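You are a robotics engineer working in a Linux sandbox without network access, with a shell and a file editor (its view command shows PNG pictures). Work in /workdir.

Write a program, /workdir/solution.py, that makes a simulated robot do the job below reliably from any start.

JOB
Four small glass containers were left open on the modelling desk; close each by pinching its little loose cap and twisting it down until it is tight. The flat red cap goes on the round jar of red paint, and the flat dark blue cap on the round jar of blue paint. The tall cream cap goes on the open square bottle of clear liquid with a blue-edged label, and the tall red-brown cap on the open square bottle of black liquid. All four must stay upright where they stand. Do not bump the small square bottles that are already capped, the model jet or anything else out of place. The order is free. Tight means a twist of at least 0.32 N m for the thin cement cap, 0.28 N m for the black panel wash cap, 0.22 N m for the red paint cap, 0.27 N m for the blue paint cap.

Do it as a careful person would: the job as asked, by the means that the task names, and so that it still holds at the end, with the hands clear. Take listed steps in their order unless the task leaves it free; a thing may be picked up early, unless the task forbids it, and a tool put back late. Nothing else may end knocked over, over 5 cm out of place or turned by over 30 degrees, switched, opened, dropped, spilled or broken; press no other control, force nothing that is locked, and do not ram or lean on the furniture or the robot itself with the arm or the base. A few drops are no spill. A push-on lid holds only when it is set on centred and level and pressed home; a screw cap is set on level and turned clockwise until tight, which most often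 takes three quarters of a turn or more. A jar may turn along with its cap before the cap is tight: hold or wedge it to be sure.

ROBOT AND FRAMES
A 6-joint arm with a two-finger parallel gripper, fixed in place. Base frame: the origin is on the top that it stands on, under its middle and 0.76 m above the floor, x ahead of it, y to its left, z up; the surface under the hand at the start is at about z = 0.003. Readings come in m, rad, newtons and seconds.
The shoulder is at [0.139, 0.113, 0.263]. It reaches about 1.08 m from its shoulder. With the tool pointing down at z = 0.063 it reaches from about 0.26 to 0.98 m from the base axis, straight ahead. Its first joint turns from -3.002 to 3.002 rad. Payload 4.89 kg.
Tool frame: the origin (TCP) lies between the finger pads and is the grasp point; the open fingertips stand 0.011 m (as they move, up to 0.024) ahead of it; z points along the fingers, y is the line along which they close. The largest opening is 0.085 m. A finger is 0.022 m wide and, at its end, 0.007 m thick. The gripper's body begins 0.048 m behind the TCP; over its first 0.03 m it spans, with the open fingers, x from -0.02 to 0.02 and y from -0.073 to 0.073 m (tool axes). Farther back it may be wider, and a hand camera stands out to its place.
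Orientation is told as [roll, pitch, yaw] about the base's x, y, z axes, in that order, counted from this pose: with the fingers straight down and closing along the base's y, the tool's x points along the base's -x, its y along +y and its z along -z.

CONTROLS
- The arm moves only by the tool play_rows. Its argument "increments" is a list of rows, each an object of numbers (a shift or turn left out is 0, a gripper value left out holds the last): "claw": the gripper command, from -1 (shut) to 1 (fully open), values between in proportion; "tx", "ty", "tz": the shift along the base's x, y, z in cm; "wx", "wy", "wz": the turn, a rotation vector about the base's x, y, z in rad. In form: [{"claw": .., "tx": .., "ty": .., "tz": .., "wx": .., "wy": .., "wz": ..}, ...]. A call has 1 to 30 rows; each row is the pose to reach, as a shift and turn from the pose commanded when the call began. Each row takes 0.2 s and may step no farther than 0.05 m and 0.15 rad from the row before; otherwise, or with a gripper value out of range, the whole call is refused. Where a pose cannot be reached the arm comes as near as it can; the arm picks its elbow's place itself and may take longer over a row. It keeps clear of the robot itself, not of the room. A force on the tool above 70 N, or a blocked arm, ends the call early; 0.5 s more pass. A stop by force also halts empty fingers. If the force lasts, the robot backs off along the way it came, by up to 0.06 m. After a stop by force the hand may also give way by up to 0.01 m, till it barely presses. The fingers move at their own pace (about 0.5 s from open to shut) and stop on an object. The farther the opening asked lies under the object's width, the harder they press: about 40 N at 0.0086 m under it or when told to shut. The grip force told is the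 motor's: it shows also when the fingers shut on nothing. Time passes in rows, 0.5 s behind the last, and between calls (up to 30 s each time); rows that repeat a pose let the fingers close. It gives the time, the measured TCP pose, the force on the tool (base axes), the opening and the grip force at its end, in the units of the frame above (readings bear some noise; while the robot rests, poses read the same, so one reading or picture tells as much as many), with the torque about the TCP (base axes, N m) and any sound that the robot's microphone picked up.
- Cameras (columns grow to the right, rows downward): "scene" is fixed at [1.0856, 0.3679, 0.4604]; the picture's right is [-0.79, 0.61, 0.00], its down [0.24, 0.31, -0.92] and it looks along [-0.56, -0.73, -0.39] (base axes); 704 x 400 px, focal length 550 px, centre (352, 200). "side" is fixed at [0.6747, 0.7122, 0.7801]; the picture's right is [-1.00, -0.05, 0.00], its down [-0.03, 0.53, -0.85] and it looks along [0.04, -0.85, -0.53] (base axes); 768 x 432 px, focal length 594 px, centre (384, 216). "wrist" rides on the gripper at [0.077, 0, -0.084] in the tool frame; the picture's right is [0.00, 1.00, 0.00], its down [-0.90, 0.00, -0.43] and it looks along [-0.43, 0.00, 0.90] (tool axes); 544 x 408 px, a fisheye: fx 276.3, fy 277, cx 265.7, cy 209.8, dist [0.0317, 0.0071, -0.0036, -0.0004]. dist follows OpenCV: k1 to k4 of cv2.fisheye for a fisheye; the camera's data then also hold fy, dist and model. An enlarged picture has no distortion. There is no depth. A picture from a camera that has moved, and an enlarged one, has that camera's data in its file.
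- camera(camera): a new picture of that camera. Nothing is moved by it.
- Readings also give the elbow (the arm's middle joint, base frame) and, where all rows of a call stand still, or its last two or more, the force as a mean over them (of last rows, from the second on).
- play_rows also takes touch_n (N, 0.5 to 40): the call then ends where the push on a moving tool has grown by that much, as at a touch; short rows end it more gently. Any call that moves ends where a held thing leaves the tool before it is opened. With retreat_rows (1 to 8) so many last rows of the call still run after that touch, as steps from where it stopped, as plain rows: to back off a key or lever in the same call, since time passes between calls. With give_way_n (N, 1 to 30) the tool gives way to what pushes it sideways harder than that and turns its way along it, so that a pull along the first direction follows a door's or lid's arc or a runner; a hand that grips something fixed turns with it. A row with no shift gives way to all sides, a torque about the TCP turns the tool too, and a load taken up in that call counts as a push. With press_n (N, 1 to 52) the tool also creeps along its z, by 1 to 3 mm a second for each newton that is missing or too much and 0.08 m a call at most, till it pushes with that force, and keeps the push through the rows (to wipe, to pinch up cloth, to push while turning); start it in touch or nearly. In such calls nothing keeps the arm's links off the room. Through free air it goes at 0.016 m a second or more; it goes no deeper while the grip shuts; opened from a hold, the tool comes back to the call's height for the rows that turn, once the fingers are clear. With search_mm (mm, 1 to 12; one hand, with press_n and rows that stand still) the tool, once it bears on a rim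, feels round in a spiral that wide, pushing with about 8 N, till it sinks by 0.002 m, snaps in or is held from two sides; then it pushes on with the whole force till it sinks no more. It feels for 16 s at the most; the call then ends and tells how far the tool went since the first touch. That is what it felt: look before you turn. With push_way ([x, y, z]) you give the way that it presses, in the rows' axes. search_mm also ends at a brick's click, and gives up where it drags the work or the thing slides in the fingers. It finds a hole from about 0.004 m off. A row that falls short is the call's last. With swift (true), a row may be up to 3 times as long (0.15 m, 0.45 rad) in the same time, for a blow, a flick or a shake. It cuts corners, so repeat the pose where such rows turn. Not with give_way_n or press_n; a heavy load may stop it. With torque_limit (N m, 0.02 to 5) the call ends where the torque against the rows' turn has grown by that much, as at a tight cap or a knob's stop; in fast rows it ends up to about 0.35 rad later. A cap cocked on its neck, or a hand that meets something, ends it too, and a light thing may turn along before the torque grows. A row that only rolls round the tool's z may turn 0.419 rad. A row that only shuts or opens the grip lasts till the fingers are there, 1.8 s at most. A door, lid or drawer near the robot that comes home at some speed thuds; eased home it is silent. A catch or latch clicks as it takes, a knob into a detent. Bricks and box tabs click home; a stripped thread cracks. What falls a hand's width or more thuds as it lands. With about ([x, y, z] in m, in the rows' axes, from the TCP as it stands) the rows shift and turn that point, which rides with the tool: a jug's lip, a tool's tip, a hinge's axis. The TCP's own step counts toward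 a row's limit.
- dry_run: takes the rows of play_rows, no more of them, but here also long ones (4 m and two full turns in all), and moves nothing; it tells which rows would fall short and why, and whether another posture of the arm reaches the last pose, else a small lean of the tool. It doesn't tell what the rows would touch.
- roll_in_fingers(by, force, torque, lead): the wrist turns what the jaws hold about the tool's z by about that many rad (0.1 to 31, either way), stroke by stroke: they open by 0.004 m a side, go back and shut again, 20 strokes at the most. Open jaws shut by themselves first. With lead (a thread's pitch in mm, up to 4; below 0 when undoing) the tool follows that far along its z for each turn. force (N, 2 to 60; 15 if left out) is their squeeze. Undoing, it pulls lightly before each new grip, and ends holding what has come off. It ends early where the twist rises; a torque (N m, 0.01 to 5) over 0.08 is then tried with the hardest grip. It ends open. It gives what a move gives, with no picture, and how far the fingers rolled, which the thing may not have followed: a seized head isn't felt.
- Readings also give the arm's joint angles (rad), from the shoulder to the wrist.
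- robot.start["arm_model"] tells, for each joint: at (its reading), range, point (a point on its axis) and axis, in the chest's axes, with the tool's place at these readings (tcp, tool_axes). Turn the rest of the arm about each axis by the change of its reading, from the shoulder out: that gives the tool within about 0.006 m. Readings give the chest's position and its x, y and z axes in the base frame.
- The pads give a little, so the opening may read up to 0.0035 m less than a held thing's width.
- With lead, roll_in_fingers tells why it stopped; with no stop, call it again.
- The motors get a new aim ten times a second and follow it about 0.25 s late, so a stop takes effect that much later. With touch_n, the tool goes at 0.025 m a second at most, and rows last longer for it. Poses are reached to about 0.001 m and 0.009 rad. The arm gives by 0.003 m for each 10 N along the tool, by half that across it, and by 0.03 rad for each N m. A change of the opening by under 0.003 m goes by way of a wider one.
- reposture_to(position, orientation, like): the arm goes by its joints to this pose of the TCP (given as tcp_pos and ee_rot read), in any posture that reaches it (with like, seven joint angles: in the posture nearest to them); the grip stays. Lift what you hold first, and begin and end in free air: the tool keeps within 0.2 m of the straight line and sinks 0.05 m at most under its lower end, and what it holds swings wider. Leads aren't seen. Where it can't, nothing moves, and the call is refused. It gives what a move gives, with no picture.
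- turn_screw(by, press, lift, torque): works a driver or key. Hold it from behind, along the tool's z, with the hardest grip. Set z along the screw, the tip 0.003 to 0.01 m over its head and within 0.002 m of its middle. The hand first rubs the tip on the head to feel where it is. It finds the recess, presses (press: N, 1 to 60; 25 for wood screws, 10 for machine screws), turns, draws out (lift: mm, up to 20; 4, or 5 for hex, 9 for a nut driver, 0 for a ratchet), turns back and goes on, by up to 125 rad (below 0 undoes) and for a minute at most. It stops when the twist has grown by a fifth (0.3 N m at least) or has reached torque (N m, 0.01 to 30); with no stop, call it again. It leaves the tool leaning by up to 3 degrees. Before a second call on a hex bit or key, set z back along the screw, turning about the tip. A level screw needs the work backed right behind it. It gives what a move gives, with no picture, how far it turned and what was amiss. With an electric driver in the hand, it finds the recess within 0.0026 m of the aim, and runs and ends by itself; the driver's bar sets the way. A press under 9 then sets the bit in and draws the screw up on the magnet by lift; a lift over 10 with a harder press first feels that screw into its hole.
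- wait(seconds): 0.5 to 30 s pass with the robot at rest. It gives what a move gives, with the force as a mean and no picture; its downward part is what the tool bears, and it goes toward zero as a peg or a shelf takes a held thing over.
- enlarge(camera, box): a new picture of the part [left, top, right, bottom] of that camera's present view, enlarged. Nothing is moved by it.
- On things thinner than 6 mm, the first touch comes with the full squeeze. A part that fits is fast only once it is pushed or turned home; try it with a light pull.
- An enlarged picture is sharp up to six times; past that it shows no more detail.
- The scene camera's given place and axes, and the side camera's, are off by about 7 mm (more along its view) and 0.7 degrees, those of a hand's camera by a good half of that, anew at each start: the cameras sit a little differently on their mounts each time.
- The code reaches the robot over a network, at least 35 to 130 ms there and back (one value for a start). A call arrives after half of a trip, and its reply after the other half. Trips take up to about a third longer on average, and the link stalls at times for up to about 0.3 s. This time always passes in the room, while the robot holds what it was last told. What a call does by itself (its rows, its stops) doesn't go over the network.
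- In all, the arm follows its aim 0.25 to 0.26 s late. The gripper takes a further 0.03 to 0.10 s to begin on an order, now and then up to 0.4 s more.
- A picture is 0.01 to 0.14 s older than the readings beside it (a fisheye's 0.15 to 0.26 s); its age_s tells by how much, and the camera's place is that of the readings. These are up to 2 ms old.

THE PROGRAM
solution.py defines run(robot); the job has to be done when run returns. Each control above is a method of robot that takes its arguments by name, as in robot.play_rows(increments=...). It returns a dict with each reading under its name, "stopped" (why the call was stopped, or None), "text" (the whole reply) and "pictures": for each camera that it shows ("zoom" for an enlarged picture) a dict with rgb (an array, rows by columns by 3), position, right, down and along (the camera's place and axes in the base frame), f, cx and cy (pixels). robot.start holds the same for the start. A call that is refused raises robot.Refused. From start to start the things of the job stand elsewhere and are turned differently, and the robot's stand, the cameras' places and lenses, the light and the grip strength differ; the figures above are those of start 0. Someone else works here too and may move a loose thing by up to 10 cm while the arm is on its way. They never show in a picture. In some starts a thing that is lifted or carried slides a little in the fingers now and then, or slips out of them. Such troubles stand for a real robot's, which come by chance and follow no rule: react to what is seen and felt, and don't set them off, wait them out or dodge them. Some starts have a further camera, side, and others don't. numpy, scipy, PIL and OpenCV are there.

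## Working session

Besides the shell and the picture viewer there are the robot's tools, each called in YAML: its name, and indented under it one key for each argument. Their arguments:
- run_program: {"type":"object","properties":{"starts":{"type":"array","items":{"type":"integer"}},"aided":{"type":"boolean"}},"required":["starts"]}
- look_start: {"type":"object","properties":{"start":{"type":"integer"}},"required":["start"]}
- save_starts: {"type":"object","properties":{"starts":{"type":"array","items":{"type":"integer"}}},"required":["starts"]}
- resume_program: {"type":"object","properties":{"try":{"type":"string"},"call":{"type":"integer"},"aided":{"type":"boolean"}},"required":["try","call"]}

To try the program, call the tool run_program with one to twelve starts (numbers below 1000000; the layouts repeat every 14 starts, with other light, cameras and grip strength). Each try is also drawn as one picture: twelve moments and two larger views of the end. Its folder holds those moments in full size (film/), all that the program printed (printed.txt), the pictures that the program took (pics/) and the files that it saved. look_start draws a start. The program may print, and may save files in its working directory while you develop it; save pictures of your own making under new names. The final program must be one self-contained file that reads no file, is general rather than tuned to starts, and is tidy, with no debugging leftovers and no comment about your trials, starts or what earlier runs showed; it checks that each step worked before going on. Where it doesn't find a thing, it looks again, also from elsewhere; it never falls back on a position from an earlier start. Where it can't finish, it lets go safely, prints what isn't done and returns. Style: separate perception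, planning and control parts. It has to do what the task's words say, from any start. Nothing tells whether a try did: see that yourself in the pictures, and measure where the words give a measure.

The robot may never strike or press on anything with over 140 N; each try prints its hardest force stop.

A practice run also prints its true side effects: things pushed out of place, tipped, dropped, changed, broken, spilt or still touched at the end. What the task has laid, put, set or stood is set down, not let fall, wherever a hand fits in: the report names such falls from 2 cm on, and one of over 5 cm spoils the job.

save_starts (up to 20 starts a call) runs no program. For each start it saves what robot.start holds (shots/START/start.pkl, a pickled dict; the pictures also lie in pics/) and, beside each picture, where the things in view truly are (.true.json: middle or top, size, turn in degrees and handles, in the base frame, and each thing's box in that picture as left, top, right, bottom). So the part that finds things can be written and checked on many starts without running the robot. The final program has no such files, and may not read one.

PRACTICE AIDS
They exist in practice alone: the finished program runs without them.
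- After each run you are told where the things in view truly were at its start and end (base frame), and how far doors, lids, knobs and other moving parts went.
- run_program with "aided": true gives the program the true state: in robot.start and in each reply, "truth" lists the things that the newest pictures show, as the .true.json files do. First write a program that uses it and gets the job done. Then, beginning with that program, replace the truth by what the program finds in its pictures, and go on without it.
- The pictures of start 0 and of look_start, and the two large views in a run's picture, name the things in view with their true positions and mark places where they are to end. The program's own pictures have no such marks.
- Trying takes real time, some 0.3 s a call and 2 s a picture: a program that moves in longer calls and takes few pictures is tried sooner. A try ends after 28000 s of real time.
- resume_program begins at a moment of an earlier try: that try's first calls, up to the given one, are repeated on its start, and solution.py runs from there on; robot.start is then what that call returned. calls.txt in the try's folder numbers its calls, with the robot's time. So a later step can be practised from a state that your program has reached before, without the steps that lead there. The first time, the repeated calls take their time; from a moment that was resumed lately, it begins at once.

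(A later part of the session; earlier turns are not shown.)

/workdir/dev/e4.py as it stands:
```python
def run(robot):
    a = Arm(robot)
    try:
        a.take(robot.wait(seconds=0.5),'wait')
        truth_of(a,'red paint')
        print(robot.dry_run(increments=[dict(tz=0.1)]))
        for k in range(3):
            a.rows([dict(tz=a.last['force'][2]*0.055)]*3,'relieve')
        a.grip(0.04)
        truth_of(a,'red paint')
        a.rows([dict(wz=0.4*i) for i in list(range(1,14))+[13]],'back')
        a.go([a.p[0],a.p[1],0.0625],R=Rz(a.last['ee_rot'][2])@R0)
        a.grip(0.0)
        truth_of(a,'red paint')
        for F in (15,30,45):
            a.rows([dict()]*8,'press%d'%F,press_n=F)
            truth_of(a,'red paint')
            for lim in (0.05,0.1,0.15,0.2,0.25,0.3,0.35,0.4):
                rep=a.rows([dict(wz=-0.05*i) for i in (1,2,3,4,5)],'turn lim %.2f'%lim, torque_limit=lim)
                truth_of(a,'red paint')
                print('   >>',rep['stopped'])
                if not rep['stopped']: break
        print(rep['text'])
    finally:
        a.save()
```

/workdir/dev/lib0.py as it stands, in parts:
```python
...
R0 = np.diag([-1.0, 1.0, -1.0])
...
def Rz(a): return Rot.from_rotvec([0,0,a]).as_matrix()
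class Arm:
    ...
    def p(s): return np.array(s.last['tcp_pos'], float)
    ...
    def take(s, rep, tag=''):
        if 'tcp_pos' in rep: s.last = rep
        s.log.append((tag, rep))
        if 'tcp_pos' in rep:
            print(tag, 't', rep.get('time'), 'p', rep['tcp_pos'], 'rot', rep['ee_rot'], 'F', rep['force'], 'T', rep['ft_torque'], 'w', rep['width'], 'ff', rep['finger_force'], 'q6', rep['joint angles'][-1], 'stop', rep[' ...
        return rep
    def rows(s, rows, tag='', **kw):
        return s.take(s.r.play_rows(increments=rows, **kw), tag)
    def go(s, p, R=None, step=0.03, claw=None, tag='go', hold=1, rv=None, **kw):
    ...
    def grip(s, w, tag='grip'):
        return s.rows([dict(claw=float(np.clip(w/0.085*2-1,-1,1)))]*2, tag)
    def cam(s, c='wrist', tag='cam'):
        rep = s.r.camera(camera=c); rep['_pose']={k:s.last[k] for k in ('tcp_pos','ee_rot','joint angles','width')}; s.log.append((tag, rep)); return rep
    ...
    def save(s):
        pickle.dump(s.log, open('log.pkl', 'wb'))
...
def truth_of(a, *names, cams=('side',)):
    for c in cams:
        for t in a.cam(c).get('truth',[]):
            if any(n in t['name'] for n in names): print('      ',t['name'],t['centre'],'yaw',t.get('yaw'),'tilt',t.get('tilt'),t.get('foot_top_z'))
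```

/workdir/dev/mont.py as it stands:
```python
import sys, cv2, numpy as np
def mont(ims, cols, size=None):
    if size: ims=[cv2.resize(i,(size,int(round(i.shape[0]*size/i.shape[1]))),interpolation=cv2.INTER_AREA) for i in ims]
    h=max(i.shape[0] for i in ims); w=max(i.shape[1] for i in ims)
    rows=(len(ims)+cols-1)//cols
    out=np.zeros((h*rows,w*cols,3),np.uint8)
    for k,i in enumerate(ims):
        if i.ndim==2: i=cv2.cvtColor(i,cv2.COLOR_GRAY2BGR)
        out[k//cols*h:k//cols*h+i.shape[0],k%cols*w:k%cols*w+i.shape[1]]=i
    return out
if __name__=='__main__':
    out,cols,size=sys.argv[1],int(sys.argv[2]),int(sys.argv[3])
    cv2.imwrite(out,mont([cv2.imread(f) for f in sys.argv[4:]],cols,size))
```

```bash
cd /workdir/runs/005_start2; cut -c1-250 printed.txt | sed -e 's/ stop .*//' -e 's/red paint //' | awk '/^ +jar/{printf "%s",$0; next} {print}'
```

```text
wait t 65.1 p [0.7834, -0.3841, 0.0593] rot [0.002, -0.002, 3.051] F [-1.2, -0.4, 10.3] T [0.04, 0.02, 0.02] w 0.0301 ff 32.7 q6 2.581
       jar [0.783, -0.384, 0.024] yaw 62.0 tilt 0 [0.003, 0.045]       cap [0.783, -0.384, 0.043] yaw 49.0 tilt 0 [0.036, 0.05]
{'stopped': None, 'text': 'every row is in reach', 'every row is in reach': '', 'truth': [{'name': 'black panel wash', 'centre': [0.735, -0.45, 0.028], 'size': [0.038, 0.037, 0.05], 'yaw': -29.0, 'tilt': 0, 'foot_top_z': [0.003, 0.053]}, {'name': 'th
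relieve t 66.6 p [0.7822, -0.3834, 0.0593] rot [0.0, -0.003, 3.051] F [0.8, 0.0, 2.6] T [-0.01, -0.03, -0.01] w 0.0301 ff 32.6 q6 2.58
relieve t 67.8 p [0.7824, -0.3834, 0.0604] rot [0.0, -0.006, 3.051] F [-0.3, -0.1, 0.0] T [0.0, -0.01, 0.02] w 0.0301 ff 32.5 q6 2.58
relieve t 69.1 p [0.7824, -0.3835, 0.0604] rot [0.0, -0.006, 3.051] F [-0.1, -0.3, 0.1] T [0.02, -0.03, -0.01] w 0.0301 ff 32.5 q6 2.58
grip t 70.3 p [0.7825, -0.3835, 0.0604] rot [0.0, -0.006, 3.051] F [0.1, -0.4, -1.0] T [0.01, 0.0, 0.01] w 0.0402 ff 0.0 q6 2.58
       jar [0.782, -0.383, 0.024] yaw 62.0 tilt 0 [0.003, 0.045]       cap [0.782, -0.383, 0.043] yaw 49.0 tilt 0 [0.037, 0.05]
back t 73.9 p [0.7826, -0.3831, 0.0605] rot [0.0, 0.0, 1.969] F [-0.3, 0.2, 0.0] T [0.0, 0.0, -0.03] w 0.0402 ff 0.0 q6 -2.621
go t 74.9 p [0.7818, -0.3839, 0.0625] rot [0.0, 0.0, 1.971] F [-0.5, 0.3, 0.5] T [-0.01, 0.02, 0.01] w 0.0402 ff 0.2 q6 -2.623
grip t 76.1 p [0.782, -0.3839, 0.0627] rot [0.0, 0.0, 1.971] F [0.1, -0.8, -0.5] T [-0.04, 0.01, -0.02] w 0.0303 ff 32.8 q6 -2.623
       jar [0.782, -0.384, 0.024] yaw 62.0 tilt 0 [0.003, 0.045]       cap [0.782, -0.384, 0.043] yaw 49.0 tilt 0 [0.037, 0.05]
press15 t 78.5 p [0.7828, -0.3844, 0.0625] rot [0.0, 0.001, 1.971] F [-2.1, 1.2, 14.4] T [0.1, 0.12, 0.0] w 0.0303 ff 32.9 q6 -2.623
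       jar [0.783, -0.384, 0.024] yaw 62.0 tilt 0 [0.003, 0.045]       cap [0.783, -0.384, 0.043] yaw 49.0 tilt 0 [0.036, 0.049]
turn lim 0.05 t 80.6 p [0.783, -0.3845, 0.0623] rot [-0.002, 0.003, 1.721] F [-2.3, 2.2, 14.0] T [0.05, 0.12, -0.05] w 0.0303 ff 32.9 q6 -2.374
       jar [0.783, -0.384, 0.024] yaw 61.0 tilt 0 [0.003, 0.045]       cap [0.783, -0.384, 0.043] yaw 35.0 tilt 0 [0.036, 0.049]
   >> None
press30 t 83.0 p [0.7839, -0.3854, 0.0621] rot [-0.003, 0.007, 1.721] F [-4.3, 2.8, 30.4] T [0.11, 0.22, 0.01] w 0.0303 ff 32.7 q6 -2.372
       jar [0.784, -0.385, 0.024] yaw 61.0 tilt 0 [0.003, 0.045]       cap [0.784, -0.385, 0.043] yaw 35.0 tilt 0 [0.036, 0.049]
turn lim 0.05 t 85.2 p [0.7846, -0.386, 0.0621] rot [0.002, 0.003, 1.473] F [-3.5, 3.1, 30.2] T [0.08, 0.2, 0.03] w 0.0303 ff 32.7 q6 -2.126
       jar [0.785, -0.386, 0.024] yaw 60.0 tilt 1 [0.003, 0.045]       cap [0.785, -0.386, 0.043] yaw 20.0 tilt 1 [0.036, 0.049]
   >> None
press45 t 87.5 p [0.7856, -0.3866, 0.0484] rot [-0.009, 0.007, 1.473] F [-4.3, 2.4, 43.4] T [0.11, 0.22, 0.01] w 0.0303 ff 32.6 q6 -2.126
       jar [0.786, -0.386, 0.024] yaw 60.0 tilt 0 [0.003, 0.045]       cap [0.786, -0.386, 0.042] yaw 21.0 tilt 0 [0.036, 0.049]
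turn lim 0.05 t 88.6 p [0.7859, -0.3869, 0.0485] rot [-0.005, 0.007, 1.468] F [-0.6, 0.5, 5.0] T [-0.01, 0.01, 0.02] w 0.0303 ff 32.2 q6 -2.119
       jar [0.786, -0.386, 0.024] yaw 61.0 tilt 0 [0.003, 0.045]       cap [0.786, -0.386, 0.043] yaw 20.0 tilt 0 [0.036, 0.049]
   >> stopped in row 2: the torque grew by the amount asked; the commanded pose is now the measured one
turn lim 0.10 t 90.3 p [0.7858, -0.3872, 0.0486] rot [-0.011, 0.012, 1.215] F [1.4, -0.8, 4.2] T [-0.03, 0.01, 0.03] w 0.0303 ff 32.6 q6 -1.868
       jar [0.786, -0.387, 0.024] yaw 46.0 tilt 1 [0.003, 0.045]       cap [0.786, -0.387, 0.043] yaw 6.0 tilt 0 [0.036, 0.049]
   >> None
time: 90.3
tcp_pos: [0.7858, -0.3872, 0.0486]
ee_rot: [-0.011, 0.012, 1.215]
force: [1.4, -0.8, 4.2]
ft_torque: [-0.03, 0.01, 0.03]
width: 0.0303
finger_force: 32.6
joint angles: [-0.651, 1.037, 0.0, 1.042, 2.093, 1.58, -1.868]
elbow: [0.3571, -0.2141, 0.4786]
joints allow a turn about the tool's z of: [4.887, -1.047]
chest position: [-0.0, -0.0002, 0.2631]
chest axes: [[1.0, 0.0, 0.0001], [0.0, 1.0, -0.0001], [-0.0001, 0.0001, 1.0]]
```

```bash
cd /workdir; cat runs/005_start2/calls.txt | sed -n '84,92p'; cat > dev/e5.py <<'EOF'
def run(robot):
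    a = Arm(robot)
    try:
        a.take(robot.wait(seconds=0.5),'wait')
        for k in range(3):
            a.rows([dict(tz=a.last['force'][2]*0.055)]*3,'relieve')
        a.grip(0.04)
        a.rows([dict(wz=0.4*i) for i in list(range(1,14))+[13]],'back')
        a.go([a.p[0],a.p[1],0.0615],R=Rz(a.last['ee_rot'][2])@R0)
        a.grip(0.0)
        truth_of(a,'red paint')
        lims=[0.06,0.1,0.15,0.2,0.25,0.3,0.35,0.4]
        a.rows([dict()]*8,'press',press_n=28)
        n=0
        while lims and a.last['joint angles'][-1]<2.6:
            lim=lims[0]
            rep=a.rows([dict(wz=-0.05*i) for i in (1,2,3,4,5,6)],'turn lim %.2f'%lim, torque_limit=lim)
            truth_of(a,'red paint')
            if rep['stopped']:
                lims.pop(0)
                a.rows([dict()]*8,'press',press_n=28)
            elif lim>0.06:
                n+=1
                if n>3: break
    finally:
        a.save()
EOF
cat dev/lib0.py dev/e5.py > solution.py; cat > dev/show.sh <<'EOF'
cut -c1-250 $1/printed.txt | sed -e 's/ stop None.*//' -e 's/stop stopped in/STOP/' -e 's/; the commanded.*//' -e 's/red paint //' -e 's/blue paint //' | awk '/^  +[a-z]/{gsub(/^ +/," "); printf " |%s",$0; next} {printf "\n%s",$0}' | sed -e 's/, /,/g' -e 's/ t [0-9.]* p/ p/'; echo
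EOF
```

```text
84 76.1 s play_rows
85 76.2 s camera
86 78.5 s play_rows
87 78.6 s camera
88 80.6 s play_rows
89 80.8 s camera
90 83.0 s play_rows
91 83.1 s camera
92 85.2 s play_rows
```

resume_program:
  try: "003_start2"
  call: 73
  aided: true

```text
start 2: the program ran to its end; ended at 107 s after 32 calls; force stops 0; side effects: red paint/cap is still touched; picture: runs/006_start2/film.png
truly, at the start (base frame, m): black panel wash middle [0.735, -0.45, 0.028], turned -29.0 degrees; thin cement middle [0.831, -0.459, 0.028], turned 71.0 degrees; red paint jar middle [0.782, -0.384, 0.024], turned 73.0 degrees; blue paint jar middle [0.89, -0.33, 0.024], turned 180.0 degrees; grey panel wash middle [0.6, -0.43, 0.028], turned -150.0 degrees; port wing middle [0.567, -0.087, 0.072], turned -138.0 degrees; cockpit canopy middle [0.64, -0.044, 0.012], turned 172.0 degrees; missile pylon middle [0.72, -0.105, 0.031], turned -136.0 degrees; red paint cap middle [0.8, -0.04, 0.012], turned 180.0 degrees; port wheel middle [0.613, -0.144, 0.035], turned -150.0 degrees; desk lamp shade middle [0.395, -0.19, 0.283], turned to 0.0 degrees (shut 0.0, open 45.0); model jet middle [0.686, -0.159, 0.075], turned -150.0 degrees; port tailplane middle [0.519, -0.177, 0.061], turned to 0.0 degrees (shut 0.0, open 16.0); work mat middle [0.679, -0.148, 0.004], turned 180.0 degrees; turntable plate middle [0.697, -0.162, 0.02], turned to -0.0 degrees (shut 0.0, open 360.0); paint turntable middle [0.697, -0.162, 0.009], turned -180.0 degrees
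truly, at the end (base frame, m): black panel wash middle [0.735, -0.45, 0.028], turned -29.0 degrees; thin cement middle [0.831, -0.459, 0.028], turned 71.0 degrees; red paint jar middle [0.788, -0.388, 0.024], turned -10.0 degrees; blue paint jar middle [0.89, -0.33, 0.024], turned 180.0 degrees; grey panel wash middle [0.6, -0.43, 0.028], turned -150.0 degrees; red paint cap middle [0.788, -0.388, 0.042], turned -98.0 degrees; mixing cup middle [0.895, -0.423, 0.028], turned 180.0 degrees; decal softener cap middle [0.78, -0.53, 0.053], turned -180.0 degrees; starboard wing middle [0.69, -0.298, 0.072], turned 18.0 degrees; decal softener middle [0.78, -0.53, 0.025], turned 180.0 degrees; lacquer thinner middle [0.85, -0.526, 0.05], turned 180.0 degrees; thin cement cap middle [0.711, -0.52, 0.013], turned -180.0 degrees; lacquer thinner cap middle [0.85, -0.526, 0.103], turned -180.0 degrees; airbrush stand middle [0.967, -0.35, 0.039], turned -180.0 degrees; airbrush cleaner middle [0.902, -0.526, 0.05], turned 180.0 degrees; blue paint cap middle [0.85, -0.22, 0.012], turned 180.0 degrees
truly, parts that move: desk lamp shade turns from 0 (shut) to 45 (open) degrees: 0 at the start, 0 to 0 on the way, 0 at the end; port tailplane turns from 0 (shut) to 16 (open) degrees: 0 at the start, 0 to 0 on the way, 0 at the end; turntable plate turns from 0 (shut) to 360 (open) degrees: -0 at the start, -0 to -0 on the way, -0 at the end
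.426 stop None []
       red paint jar [0.785, -0.385, 0.024] yaw 57.0 tilt 1 [0.003, 0.045]
       red paint cap [0.785, -0.385, 0.042] yaw -20.0 tilt 1 [0.035, 0.049]
turn lim 0.06 t 89.9 p [0.7847, -0.3858, 0.0606] rot [-0.004, 0.0, 0.656] F [-0.5, 0.7, 3.8] T [0.04, 0.03, 0.0] w 0.0301 ff 32.8 q6 -1.309 stop stopped in row 3: the torque grew by the amount asked; the commanded pose is now the measured one []
       red paint jar [0.786, -0.385, 0.024] yaw 57.0 tilt 0 [0.003, 0.045]
       red paint cap [0.785, -0.385, 0.042] yaw -26.0 tilt 0 [0.036, 0.049]
press t 92.2 p [0.7855, -0.3859, 0.0603] rot [-0.005, 0.002, 0.656] F [-4.2, 3.6, 28.0] T [0.13, 0.28, -0.04] w 0.0301 ff 33.5 q6 -1.309 stop None []
turn lim 0.10 t 93.4 p [0.786, -0.3861, 0.0605] rot [-0.005, 0.002, 0.597] F [-0.5, 0.7, 4.5] T [0.02, 0.07, -0.01] w 0.0301 ff 33.2 q6 -1.25 stop stopped in row 3: the torque grew by the amount asked; the commanded pose is now the measured one []
       red paint jar [0.787, -0.386, 0.024] yaw 56.0 tilt 0 [0.003, 0.045]
       red paint cap [0.787, -0.386, 0.042] yaw -30.0 tilt 0 [0.036, 0.049]
press t 95.7 p [0.7869, -0.3867, 0.0603] rot [-0.007, 0.002, 0.598] F [-3.8, 3.3, 26.3] T [0.17, 0.21, 0.0] w 0.0301 ff 33.0 q6 -1.25 stop None []
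turn lim 0.15 t 98.4 p [0.7879, -0.3876, 0.0603] rot [-0.012, -0.003, 0.304] F [0.0, 0.3, 24.7] T [0.03, 0.03, 0.11] w 0.0301 ff 32.8 q6 -0.955 stop None []
       red paint jar [0.789, -0.388, 0.024] yaw 41.0 tilt 1 [0.003, 0.045]
       red paint cap [0.789, -0.388, 0.042] yaw -47.0 tilt 1 [0.035, 0.049]
turn lim 0.15 t 101.1 p [0.7879, -0.3879, 0.0603] rot [-0.012, -0.005, 0.0] F [-1.9, -0.8, 27.1] T [0.05, 0.12, 0.08] w 0.0301 ff 33.1 q6 -0.651 stop None []
       red paint jar [0.789, -0.388, 0.024] yaw 24.0 tilt 0 [0.003, 0.045]
       red paint cap [0.789, -0.388, 0.042] yaw -64.0 tilt 1 [0.035, 0.049]
turn lim 0.15 t 103.9 p [0.7875, -0.3878, 0.0603] rot [-0.012, -0.01, -0.3] F [-0.8, -2.0, 24.1] T [-0.01, 0.06, 0.06] w 0.0301 ff 32.6 q6 -0.349 stop None []
       red paint jar [0.788, -0.389, 0.024] yaw 7.0 tilt 1 [0.003, 0.045]
       red paint cap [0.788, -0.388, 0.042] yaw -81.0 tilt 1 [0.035, 0.049]
turn lim 0.15 t 106.7 p [0.7878, -0.3873, 0.0603] rot [-0.007, -0.01, -0.595] F [-0.2, -0.9, 25.7] T [0.01, 0.05, 0.03] w 0.0301 ff 32.7 q6 -0.054 stop None []
       red paint jar [0.788, -0.388, 0.024] yaw -10.0 tilt 0 [0.003, 0.045]
       red paint cap [0.788, -0.388, 0.042] yaw -98.0 tilt 0 [0.035, 0.049]
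```

```bash
cd /workdir; sh dev/show.sh runs/006_start2
```

```text
wait p [0.7834,-0.3841,0.0593] rot [0.002,-0.002,3.051] F [-1.2,-0.4,10.3] T [0.04,0.02,0.02] w 0.0301 ff 32.7 q6 2.581
relieve p [0.7823,-0.3834,0.0593] rot [0.0,-0.005,3.051] F [0.1,0.0,2.8] T [-0.01,-0.01,0.02] w 0.0301 ff 33.1 q6 2.58
relieve p [0.7824,-0.3835,0.06] rot [0.0,-0.005,3.051] F [-0.3,-0.1,0.0] T [0.0,-0.01,0.02] w 0.0301 ff 32.5 q6 2.58
relieve p [0.7824,-0.3835,0.0601] rot [0.0,-0.005,3.051] F [-0.1,-0.3,0.1] T [0.02,-0.03,-0.01] w 0.0301 ff 32.5 q6 2.58
grip p [0.7824,-0.3836,0.0601] rot [0.0,-0.005,3.051] F [0.1,-0.4,-1.0] T [0.01,0.0,0.01] w 0.0402 ff 0.0 q6 2.58
back p [0.7833,-0.3834,0.0609] rot [0.002,0.0,1.97] F [0.1,0.0,-0.7] T [0.01,0.01,0.03] w 0.0402 ff 0.0 q6 -2.621
go p [0.7829,-0.3837,0.0611] rot [0.002,0.0,1.97] F [0.2,-0.8,0.2] T [-0.02,0.01,0.02] w 0.0402 ff 0.0 q6 -2.623
grip p [0.783,-0.3837,0.0614] rot [0.002,0.0,1.97] F [1.2,-1.0,0.8] T [-0.04,-0.04,0.0] w 0.0301 ff 32.9 q6 -2.623 | jar [0.783,-0.383,0.024] yaw 62.0 tilt 0 [0.003,0.045] | cap [0.783,-0.383,0.043] yaw 49.0 tilt 0 [0.037,0.05]
press p [0.7837,-0.3847,0.0611] rot [0.0,0.003,1.97] F [-4.2,3.0,27.6] T [0.07,0.23,0.01] w 0.0301 ff 33.1 q6 -2.621
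turn lim 0.06 p [0.7841,-0.3852,0.061] rot [-0.002,0.005,1.676] F [-3.0,1.4,28.4] T [0.06,0.2,0.01] w 0.0301 ff 32.1 q6 -2.327 | jar [0.784,-0.384,0.024] yaw 61.0 tilt 0 [0.003,0.045] | cap [0.784,-0.384,0.043] yaw 32.0 tilt 0 [0.036,0.049]
turn lim 0.06 p [0.7844,-0.3859,0.0608] rot [-0.003,0.0,1.373] F [-2.4,0.4,26.1] T [0.0,0.17,0.01] w 0.0301 ff 32.8 q6 -2.026 | jar [0.785,-0.385,0.024] yaw 60.0 tilt 1 [0.003,0.045] | cap [0.785,-0.385,0.043] yaw 15.0 tilt 1 [0.036,0.049]
turn lim 0.06 p [0.7843,-0.3856,0.0606] rot [-0.009,0.004,1.07] F [-1.3,-0.6,25.3] T [-0.04,0.11,0.0] w 0.0301 ff 33.1 q6 -1.721 | jar [0.785,-0.385,0.024] yaw 59.0 tilt 0 [0.003,0.045] | cap [0.785,-0.385,0.042] yaw -3.0 tilt 1 [0.036,0.049]
turn lim 0.06 p [0.7842,-0.3854,0.0604] rot [-0.012,0.002,0.773] F [0.6,0.3,25.1] T [0.07,0.11,0.02] w 0.0301 ff 32.9 q6 -1.426 | jar [0.785,-0.385,0.024] yaw 57.0 tilt 1 [0.003,0.045] | cap [0.785,-0.385,0.042] yaw -20.0 tilt 1 [0.035,0.049]
turn lim 0.06 p [0.7847,-0.3858,0.0606] rot [-0.004,0.0,0.656] F [-0.5,0.7,3.8] T [0.04,0.03,0.0] w 0.0301 ff 32.8 q6 -1.309 STOP row 3: the torque grew by the amount asked | jar [0.786,-0.385,0.024] yaw 57.0 tilt 0 [0.003,0.045] | cap [0.785,-0.385,0.042] yaw -26.0 tilt 0 [0.036,0.049]
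press p [0.7855,-0.3859,0.0603] rot [-0.005,0.002,0.656] F [-4.2,3.6,28.0] T [0.13,0.28,-0.04] w 0.0301 ff 33.5 q6 -1.309
turn lim 0.10 p [0.786,-0.3861,0.0605] rot [-0.005,0.002,0.597] F [-0.5,0.7,4.5] T [0.02,0.07,-0.01] w 0.0301 ff 33.2 q6 -1.25 STOP row 3: the torque grew by the amount asked | jar [0.787,-0.386,0.024] yaw 56.0 tilt 0 [0.003,0.045] | cap [0.787,-0.386,0.042] yaw -30.0 tilt 0 [0.036,0.049]
press p [0.7869,-0.3867,0.0603] rot [-0.007,0.002,0.598] F [-3.8,3.3,26.3] T [0.17,0.21,0.0] w 0.0301 ff 33.0 q6 -1.25
turn lim 0.15 p [0.7879,-0.3876,0.0603] rot [-0.012,-0.003,0.304] F [0.0,0.3,24.7] T [0.03,0.03,0.11] w 0.0301 ff 32.8 q6 -0.955 | jar [0.789,-0.388,0.024] yaw 41.0 tilt 1 [0.003,0.045] | cap [0.789,-0.388,0.042] yaw -47.0 tilt 1 [0.035,0.049]
turn lim 0.15 p [0.7879,-0.3879,0.0603] rot [-0.012,-0.005,0.0] F [-1.9,-0.8,27.1] T [0.05,0.12,0.08] w 0.0301 ff 33.1 q6 -0.651 | jar [0.789,-0.388,0.024] yaw 24.0 tilt 0 [0.003,0.045] | cap [0.789,-0.388,0.042] yaw -64.0 tilt 1 [0.035,0.049]
turn lim 0.15 p [0.7875,-0.3878,0.0603] rot [-0.012,-0.01,-0.3] F [-0.8,-2.0,24.1] T [-0.01,0.06,0.06] w 0.0301 ff 32.6 q6 -0.349 | jar [0.788,-0.389,0.024] yaw 7.0 tilt 1 [0.003,0.045] | cap [0.788,-0.388,0.042] yaw -81.0 tilt 1 [0.035,0.049]
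turn lim 0.15 p [0.7878,-0.3873,0.0603] rot [-0.007,-0.01,-0.595] F [-0.2,-0.9,25.7] T [0.01,0.05,0.03] w 0.0301 ff 32.7 q6 -0.054 | jar [0.788,-0.388,0.024] yaw -10.0 tilt 0 [0.003,0.045] | cap [0.788,-0.388,0.042] yaw -98.0 tilt 0 [0.035,0.049]
```

```bash
cd /workdir; tail -1 runs/006_start2/calls.txt; cat > dev/e6.py <<'EOF'
def run(robot):
    a = Arm(robot)
    def relieve():
        for k in range(3):
            if a.last['force'][2]<1.5: break
            a.rows([dict(tz=a.last['force'][2]*0.055)]*3,'relieve')
    def regrip(z,w):
        relieve()
        a.grip(0.04)
        d=a.last['joint angles'][-1]+2.6; n=int(np.ceil(d/0.4))
        a.rows([dict(wz=d*i/n) for i in list(range(1,n+1))+[n]],'back')
        t=[t for t in a.cam('side')['truth'] if t['name']=='red paint cap'][0]['centre']
        R=Rz(a.last['ee_rot'][2])@R0
        if w>0:
            a.go([t[0],t[1],z+0.01],R=R); a.grip(w); a.go([t[0],t[1],z],R=R)
        else:
            a.go([t[0],t[1],z],R=R); a.grip(w)
    def ladder(F,lims,rate=0.05):
        for lim in lims:
            a.rows([dict()]*8,'press',press_n=F)
            rep=a.rows([dict(wz=-rate*i) for i in (1,2,3,4,5,6)],'turn lim %.2f'%lim, torque_limit=lim)
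            truth_of(a,'red paint')
            if not rep['stopped']: break
    try:
        a.take(robot.wait(seconds=0.5),'wait')
        regrip(0.062,0)
        ladder(34,[0.12,0.14,0.16,0.18,0.2,0.22,0.24])
        regrip(0.062,0)
        rep=a.take(robot.roll_in_fingers(by=0.5,force=60,torque=0.25),'roll'); print(rep['text'].split('\n')[-3:])
        truth_of(a,'red paint')
        regrip(0.0745,0.016)
        ladder(50,[0.16,0.19,0.22,0.25,0.28,0.31,0.34])
        relieve()
        a.go(a.p+[0,0,0.05])
    finally:
        a.save()
EOF
cat dev/lib0.py dev/e6.py > solution.py
```

```text
105 106.8 s camera
```

resume_program:
  try: "006_start2"
  call: 105
  aided: true

```text
start 2: the program ran to its end; ended at 171 s after 49 calls; force stops 0; side effects: red paint was pushed out of place; picture: runs/007_start2/film.png
truly, at the start (base frame, m): black panel wash middle [0.735, -0.45, 0.028], turned -29.0 degrees; thin cement middle [0.831, -0.459, 0.028], turned 71.0 degrees; red paint jar middle [0.782, -0.384, 0.024], turned 73.0 degrees; blue paint jar middle [0.89, -0.33, 0.024], turned 180.0 degrees; grey panel wash middle [0.6, -0.43, 0.028], turned -150.0 degrees; port wing middle [0.567, -0.087, 0.072], turned -138.0 degrees; cockpit canopy middle [0.64, -0.044, 0.012], turned 172.0 degrees; missile pylon middle [0.72, -0.105, 0.031], turned -136.0 degrees; red paint cap middle [0.8, -0.04, 0.012], turned 180.0 degrees; port wheel middle [0.613, -0.144, 0.035], turned -150.0 degrees; desk lamp shade middle [0.395, -0.19, 0.283], turned to 0.0 degrees (shut 0.0, open 45.0); model jet middle [0.686, -0.159, 0.075], turned -150.0 degrees; port tailplane middle [0.519, -0.177, 0.061], turned to 0.0 degrees (shut 0.0, open 16.0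); work mat middle [0.679, -0.148, 0.004], turned 180.0 degrees; turntable plate middle [0.697, -0.162, 0.02], turned to -0.0 degrees (shut 0.0, open 360.0); paint turntable middle [0.697, -0.162, 0.009], turned -180.0 degrees
truly, at the end (base frame, m): black panel wash middle [0.735, -0.45, 0.028], turned -29.0 degrees; thin cement middle [0.831, -0.459, 0.028], turned 71.0 degrees; red paint jar middle [0.803, -0.395, 0.024], turned -109.0 degrees; blue paint jar middle [0.89, -0.33, 0.024], turned 180.0 degrees; grey panel wash middle [0.6, -0.43, 0.028], turned -150.0 degrees; red paint cap middle [0.803, -0.395, 0.042], turned 158.0 degrees; mixing cup middle [0.895, -0.423, 0.028], turned 180.0 degrees; lacquer thinner cap middle [0.85, -0.526, 0.103], turned -180.0 degrees; decal softener cap middle [0.78, -0.53, 0.053], turned -180.0 degrees; lacquer thinner middle [0.85, -0.526, 0.05], turned 180.0 degrees; airbrush cleaner cap middle [0.902, -0.526, 0.103], turned -180.0 degrees; airbrush stand middle [0.967, -0.35, 0.039], turned -180.0 degrees; decal softener middle [0.78, -0.53, 0.025], turned 180.0 degrees; starboard wing middle [0.69, -0.298, 0.072], turned 18.0 degrees; airbrush cleaner middle [0.902, -0.526, 0.05], turned 180.0 degrees; levelling thinner cap middle [0.978, -0.432, 0.165], turned -138.0 degrees
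truly, parts that move: desk lamp shade turns from 0 (shut) to 45 (open) degrees: 0 at the start, 0 to 0 on the way, 0 at the end; port tailplane turns from 0 (shut) to 16 (open) degrees: 0 at the start, 0 to 0 on the way, 0 at the end; turntable plate turns from 0 (shut) to 360 (open) degrees: -0 at the start, -0 to -0 on the way, -0 at the end
ff 5.3 q6 -2.597 stop None []
turn lim 0.16 t 154.1 p [0.7995, -0.3949, 0.0728] rot [-0.002, 0.008, 1.89] F [-0.4, 0.7, 5.1] T [0.01, 0.05, -0.05] w 0.0152 ff 0.1 q6 -2.539 stop stopped in row 3: the torque grew by the amount asked; the commanded pose is now the measured one []
       red paint jar [0.798, -0.394, 0.024] yaw -82.0 tilt 0 [0.003, 0.045]
       red paint cap [0.798, -0.394, 0.042] yaw -173.0 tilt 0 [0.036, 0.049]
press t 156.4 p [0.8015, -0.3959, 0.0716] rot [0.0, 0.01, 1.89] F [-7.4, 4.9, 49.4] T [0.34, 0.52, 0.0] w 0.0172 ff 4.9 q6 -2.538 stop None []
turn lim 0.19 t 157.6 p [0.8024, -0.3967, 0.0726] rot [0.002, 0.009, 1.815] F [-0.8, 0.6, 7.1] T [0.04, 0.01, 0.02] w 0.0153 ff 0.3 q6 -2.464 stop stopped in row 3: the torque grew by the amount asked; the commanded pose is now the measured one []
       red paint jar [0.799, -0.395, 0.024] yaw -86.0 tilt 0 [0.003, 0.045]
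       red paint cap [0.8, -0.395, 0.042] yaw -177.0 tilt 0 [0.036, 0.049]
press t 160.1 p [0.8043, -0.3975, 0.0718] rot [0.002, 0.011, 1.813] F [-6.8, 6.6, 49.6] T [0.35, 0.56, -0.04] w 0.0172 ff 4.6 q6 -2.463 stop None []
turn lim 0.22 t 161.8 p [0.8049, -0.3989, 0.0729] rot [0.002, 0.007, 1.693] F [0.1, 1.4, 8.8] T [0.03, -0.01, 0.01] w 0.0152 ff 0.2 q6 -2.342 stop stopped in row 4: the torque grew by the amount asked; the commanded pose is now the measured one []
       red paint jar [0.801, -0.396, 0.024] yaw -92.0 tilt 0 [0.003, 0.045]
       red paint cap [0.801, -0.396, 0.042] yaw 175.0 tilt 0 [0.036, 0.049]
press t 164.2 p [0.8068, -0.3998, 0.0719] rot [0.005, 0.007, 1.691] F [-9.2, 7.3, 44.9] T [0.39, 0.57, 0.0] w 0.017 ff 5.5 q6 -2.339 stop None []
turn lim 0.25 t 167.2 p [0.808, -0.4018, 0.0719] rot [-0.005, 0.007, 1.398] F [-4.8, 2.8, 47.6] T [0.36, 0.36, 0.13] w 0.0168 ff 4.3 q6 -2.049 stop None []
       red paint jar [0.805, -0.398, 0.024] yaw -108.0 tilt 0 [0.003, 0.045]
       red paint cap [0.805, -0.398, 0.042] yaw 159.0 tilt 0 [0.035, 0.048]
relieve t 168.6 p [0.8057, -0.3993, 0.0729] rot [0.0, 0.007, 1.393] F [-0.2, -0.6, 5.1] T [0.03, -0.03, 0.01] w 0.0153 ff 0.1 q6 -2.04 stop None []
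relieve t 170.0 p [0.8049, -0.3987, 0.0737] rot [0.0, 0.007, 1.393] F [0.5, -0.1, -0.6] T [0.0, -0.01, 0.01] w 0.0153 ff 0.1 q6 -2.04 stop stopped in row 3: the held thing left the tool; the commanded pose is now the measured one []
go t 171.2 p [0.8049, -0.3989, 0.1236] rot [0.0, 0.007, 1.393] F [0.4, 0.1, -0.2] T [0.01, 0.0, -0.04] w 0.0153 ff 0.0 q6 -2.04 stop None []
```

```bash
cd /workdir; sh dev/show.sh runs/007_start2 | sed -e 's/tilt . \[[0-9.,]*\]//g'
```

```text
wait p [0.7875,-0.3873,0.0604] rot [-0.01,-0.014,-0.607] F [-1.1,-0.3,26.9] T [0.08,-0.01,0.02] w 0.0301 ff 32.7 q6 -0.042
relieve p [0.7863,-0.3858,0.0611] rot [-0.01,-0.003,-0.609] F [0.0,0.1,0.2] T [-0.01,-0.01,0.02] w 0.0301 ff 33.1 q6 -0.04
grip p [0.7864,-0.386,0.0623] rot [-0.01,-0.003,-0.609] F [-0.3,-0.1,0.5] T [0.0,-0.01,0.02] w 0.0403 ff 0.0 q6 -0.04
back p [0.7864,-0.3862,0.0627] rot [-0.008,0.0,1.953] F [-0.7,-0.2,-0.5] T [0.01,-0.02,-0.04] w 0.0403 ff 0.1 q6 -2.608
go p [0.7863,-0.3859,0.0616] rot [0.0,0.004,1.951] F [-0.2,-0.3,0.2] T [0.0,0.0,0.0] w 0.0403 ff 0.1 q6 -2.602
grip p [0.7863,-0.3858,0.0618] rot [0.0,0.004,1.951] F [0.1,-0.6,0.4] T [0.01,-0.02,0.01] w 0.0305 ff 32.7 q6 -2.602
press p [0.7883,-0.3875,0.0618] rot [-0.002,0.01,1.951] F [-8.0,4.2,33.6] T [0.06,0.22,-0.01] w 0.0305 ff 32.6 q6 -2.601
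turn lim 0.12 p [0.7894,-0.3877,0.0615] rot [-0.003,0.01,1.85] F [-0.5,1.2,3.9] T [0.0,0.02,-0.03] w 0.0299 ff 33.0 q6 -2.501 STOP row 3: the torque grew by the amount asked | jar [0.79,-0.388,0.024] yaw -15.0  | cap [0.79,-0.388,0.042] yaw -104.0 
press p [0.7907,-0.3886,0.0612] rot [-0.006,0.016,1.85] F [-6.5,5.2,33.5] T [0.06,0.23,-0.04] w 0.0303 ff 32.8 q6 -2.499
turn lim 0.14 p [0.7917,-0.3894,0.0604] rot [-0.009,0.021,1.725] F [-0.6,0.7,5.1] T [0.02,0.03,-0.03] w 0.03 ff 32.9 q6 -2.374 STOP row 3: the torque grew by the amount asked | jar [0.792,-0.39,0.024] yaw -21.0  | cap [0.792,-0.39,0.042] yaw -109.0 
press p [0.7932,-0.3907,0.0597] rot [-0.012,0.026,1.724] F [-4.2,2.7,31.3] T [0.07,0.17,-0.01] w 0.03 ff 32.8 q6 -2.374
turn lim 0.16 p [0.7947,-0.3917,0.0597] rot [-0.021,0.028,1.475] F [-0.5,0.8,5.9] T [-0.03,0.07,-0.04] w 0.03 ff 33.5 q6 -2.122 STOP row 6: the torque grew by the amount asked | jar [0.795,-0.392,0.024] yaw -35.0  | cap [0.795,-0.392,0.042] yaw -123.0 
press p [0.796,-0.3926,0.0595] rot [-0.021,0.032,1.475] F [-5.9,5.1,32.3] T [0.11,0.29,0.03] w 0.03 ff 32.4 q6 -2.122
turn lim 0.18 p [0.7974,-0.3944,0.0592] rot [-0.031,0.031,1.182] F [0.7,-1.6,30.2] T [-0.07,0.12,0.07] w 0.03 ff 33.1 q6 -1.827 | jar [0.798,-0.395,0.024] yaw -51.0  | cap [0.798,-0.395,0.042] yaw -140.0 
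relieve p [0.7952,-0.3921,0.0594] rot [-0.021,0.03,1.18] F [0.1,1.0,4.7] T [0.01,0.01,0.0] w 0.03 ff 32.4 q6 -1.824
relieve p [0.7952,-0.3921,0.0625] rot [-0.021,0.03,1.18] F [0.0,0.0,-0.6] T [0.0,-0.01,0.0] w 0.03 ff 32.5 q6 -1.826
grip p [0.7952,-0.3921,0.0626] rot [-0.021,0.03,1.18] F [0.6,0.3,-0.3] T [-0.02,0.0,0.02] w 0.0402 ff 0.0 q6 -1.826
back p [0.7954,-0.3921,0.0626] rot [-0.021,0.031,1.955] F [0.2,0.7,0.1] T [0.0,-0.02,-0.01] w 0.0402 ff 0.0 q6 -2.606
go p [0.7957,-0.3937,0.0621] rot [0.0,-0.002,1.953] F [0.1,0.3,-0.3] T [-0.01,-0.02,-0.03] w 0.0402 ff 0.0 q6 -2.606
grip p [0.7957,-0.3937,0.0624] rot [0.0,-0.002,1.953] F [0.4,0.3,0.9] T [-0.02,0.0,0.0] w 0.0306 ff 32.2 q6 -2.606
roll p [0.7956,-0.3936,0.0624] rot [0.0,-0.002,1.456] F [-0.3,0.0,-0.6] T [-0.01,0.01,-0.01] w 0.0453 ff 0.0 q6 -2.108
['chest axes: [[1.0,0.0,0.0],[0.0,1.0,0.0],[0.0,0.0,1.0]]','fingers rolled: 0.506','strokes: 1'] | jar [0.796,-0.393,0.024] yaw -79.0  | cap [0.796,-0.393,0.042] yaw -168.0 
grip p [0.7956,-0.3936,0.0624] rot [0.0,-0.002,1.456] F [-0.6,-0.1,-0.6] T [-0.01,0.01,0.0] w 0.0404 ff 0.0 q6 -2.108
back p [0.795,-0.393,0.0621] rot [0.002,-0.004,1.948] F [-0.1,-1.4,0.4] T [-0.03,0.02,0.02] w 0.0404 ff 0.0 q6 -2.601
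go p [0.7962,-0.3928,0.0841] rot [-0.002,0.0,1.948] F [0.2,-0.4,-0.1] T [-0.03,-0.02,0.0] w 0.0404 ff 0.0 q6 -2.599
grip p [0.7961,-0.3928,0.0841] rot [-0.002,0.0,1.948] F [1.1,0.0,0.1] T [0.01,0.0,-0.03] w 0.0161 ff 0.0 q6 -2.599
go p [0.7969,-0.3932,0.0733] rot [-0.002,0.0,1.948] F [0.0,0.0,0.0] T [-0.03,0.01,0.02] w 0.0161 ff 0.1 q6 -2.599
press p [0.7988,-0.3941,0.0722] rot [-0.002,0.003,1.948] F [-8.6,5.0,43.4] T [0.18,0.42,0.0] w 0.0173 ff 5.3 q6 -2.597
turn lim 0.16 p [0.7995,-0.3949,0.0728] rot [-0.002,0.008,1.89] F [-0.4,0.7,5.1] T [0.01,0.05,-0.05] w 0.0152 ff 0.1 q6 -2.539 STOP row 3: the torque grew by the amount asked | jar [0.798,-0.394,0.024] yaw -82.0  | cap [0.798,-0.394,0.042] yaw -173.0 
press p [0.8015,-0.3959,0.0716] rot [0.0,0.01,1.89] F [-7.4,4.9,49.4] T [0.34,0.52,0.0] w 0.0172 ff 4.9 q6 -2.538
turn lim 0.19 p [0.8024,-0.3967,0.0726] rot [0.002,0.009,1.815] F [-0.8,0.6,7.1] T [0.04,0.01,0.02] w 0.0153 ff 0.3 q6 -2.464 STOP row 3: the torque grew by the amount asked | jar [0.799,-0.395,0.024] yaw -86.0  | cap [0.8,-0.395,0.042] yaw -177.0 
press p [0.8043,-0.3975,0.0718] rot [0.002,0.011,1.813] F [-6.8,6.6,49.6] T [0.35,0.56,-0.04] w 0.0172 ff 4.6 q6 -2.463
turn lim 0.22 p [0.8049,-0.3989,0.0729] rot [0.002,0.007,1.693] F [0.1,1.4,8.8] T [0.03,-0.01,0.01] w 0.0152 ff 0.2 q6 -2.342 STOP row 4: the torque grew by the amount asked | jar [0.801,-0.396,0.024] yaw -92.0  | cap [0.801,-0.396,0.042] yaw 175.0 
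press p [0.8068,-0.3998,0.0719] rot [0.005,0.007,1.691] F [-9.2,7.3,44.9] T [0.39,0.57,0.0] w 0.017 ff 5.5 q6 -2.339
turn lim 0.25 p [0.808,-0.4018,0.0719] rot [-0.005,0.007,1.398] F [-4.8,2.8,47.6] T [0.36,0.36,0.13] w 0.0168 ff 4.3 q6 -2.049 | jar [0.805,-0.398,0.024] yaw -108.0  | cap [0.805,-0.398,0.042] yaw 159.0 
relieve p [0.8057,-0.3993,0.0729] rot [0.0,0.007,1.393] F [-0.2,-0.6,5.1] T [0.03,-0.03,0.01] w 0.0153 ff 0.1 q6 -2.04
relieve p [0.8049,-0.3987,0.0737] rot [0.0,0.007,1.393] F [0.5,-0.1,-0.6] T [0.0,-0.01,0.01] w 0.0153 ff 0.1 q6 -2.04 STOP row 3: the held thing left the tool
go p [0.8049,-0.3989,0.1236] rot [0.0,0.007,1.393] F [0.4,0.1,-0.2] T [0.01,0.0,-0.04] w 0.0153 ff 0.0 q6 -2.04
```

```bash
cd /workdir
python3 - <<'EOF'
import pickle,cv2,numpy as np,sys
sys.path.insert(0,'dev')
from lib0 import project
from mont import mont
ims=[]
for i,c in [(1,'scene'),(2,'side'),(6,'scene'),(3,'side'),(7,'side'),(8,'side'),(9,'side'),(10,'side'),(11,'side'),(6,'side'),(5,'wrist'),(3,'wrist')]:
    s=pickle.load(open(f'shots/{i}/start.pkl','rb')); p=s['pictures'][c]
    im=p['rgb'][:,:,::-1].copy()
    im=(255*(im/255.)**0.7).astype(np.uint8)
    cv2.putText(im,f'{i}{c}',(10,30),0,1,(0,255,255),2)
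    ims.append(im)
cv2.imwrite('tmp/a.png',mont(ims,3,520))
EOF
```

```text
(no output)
```

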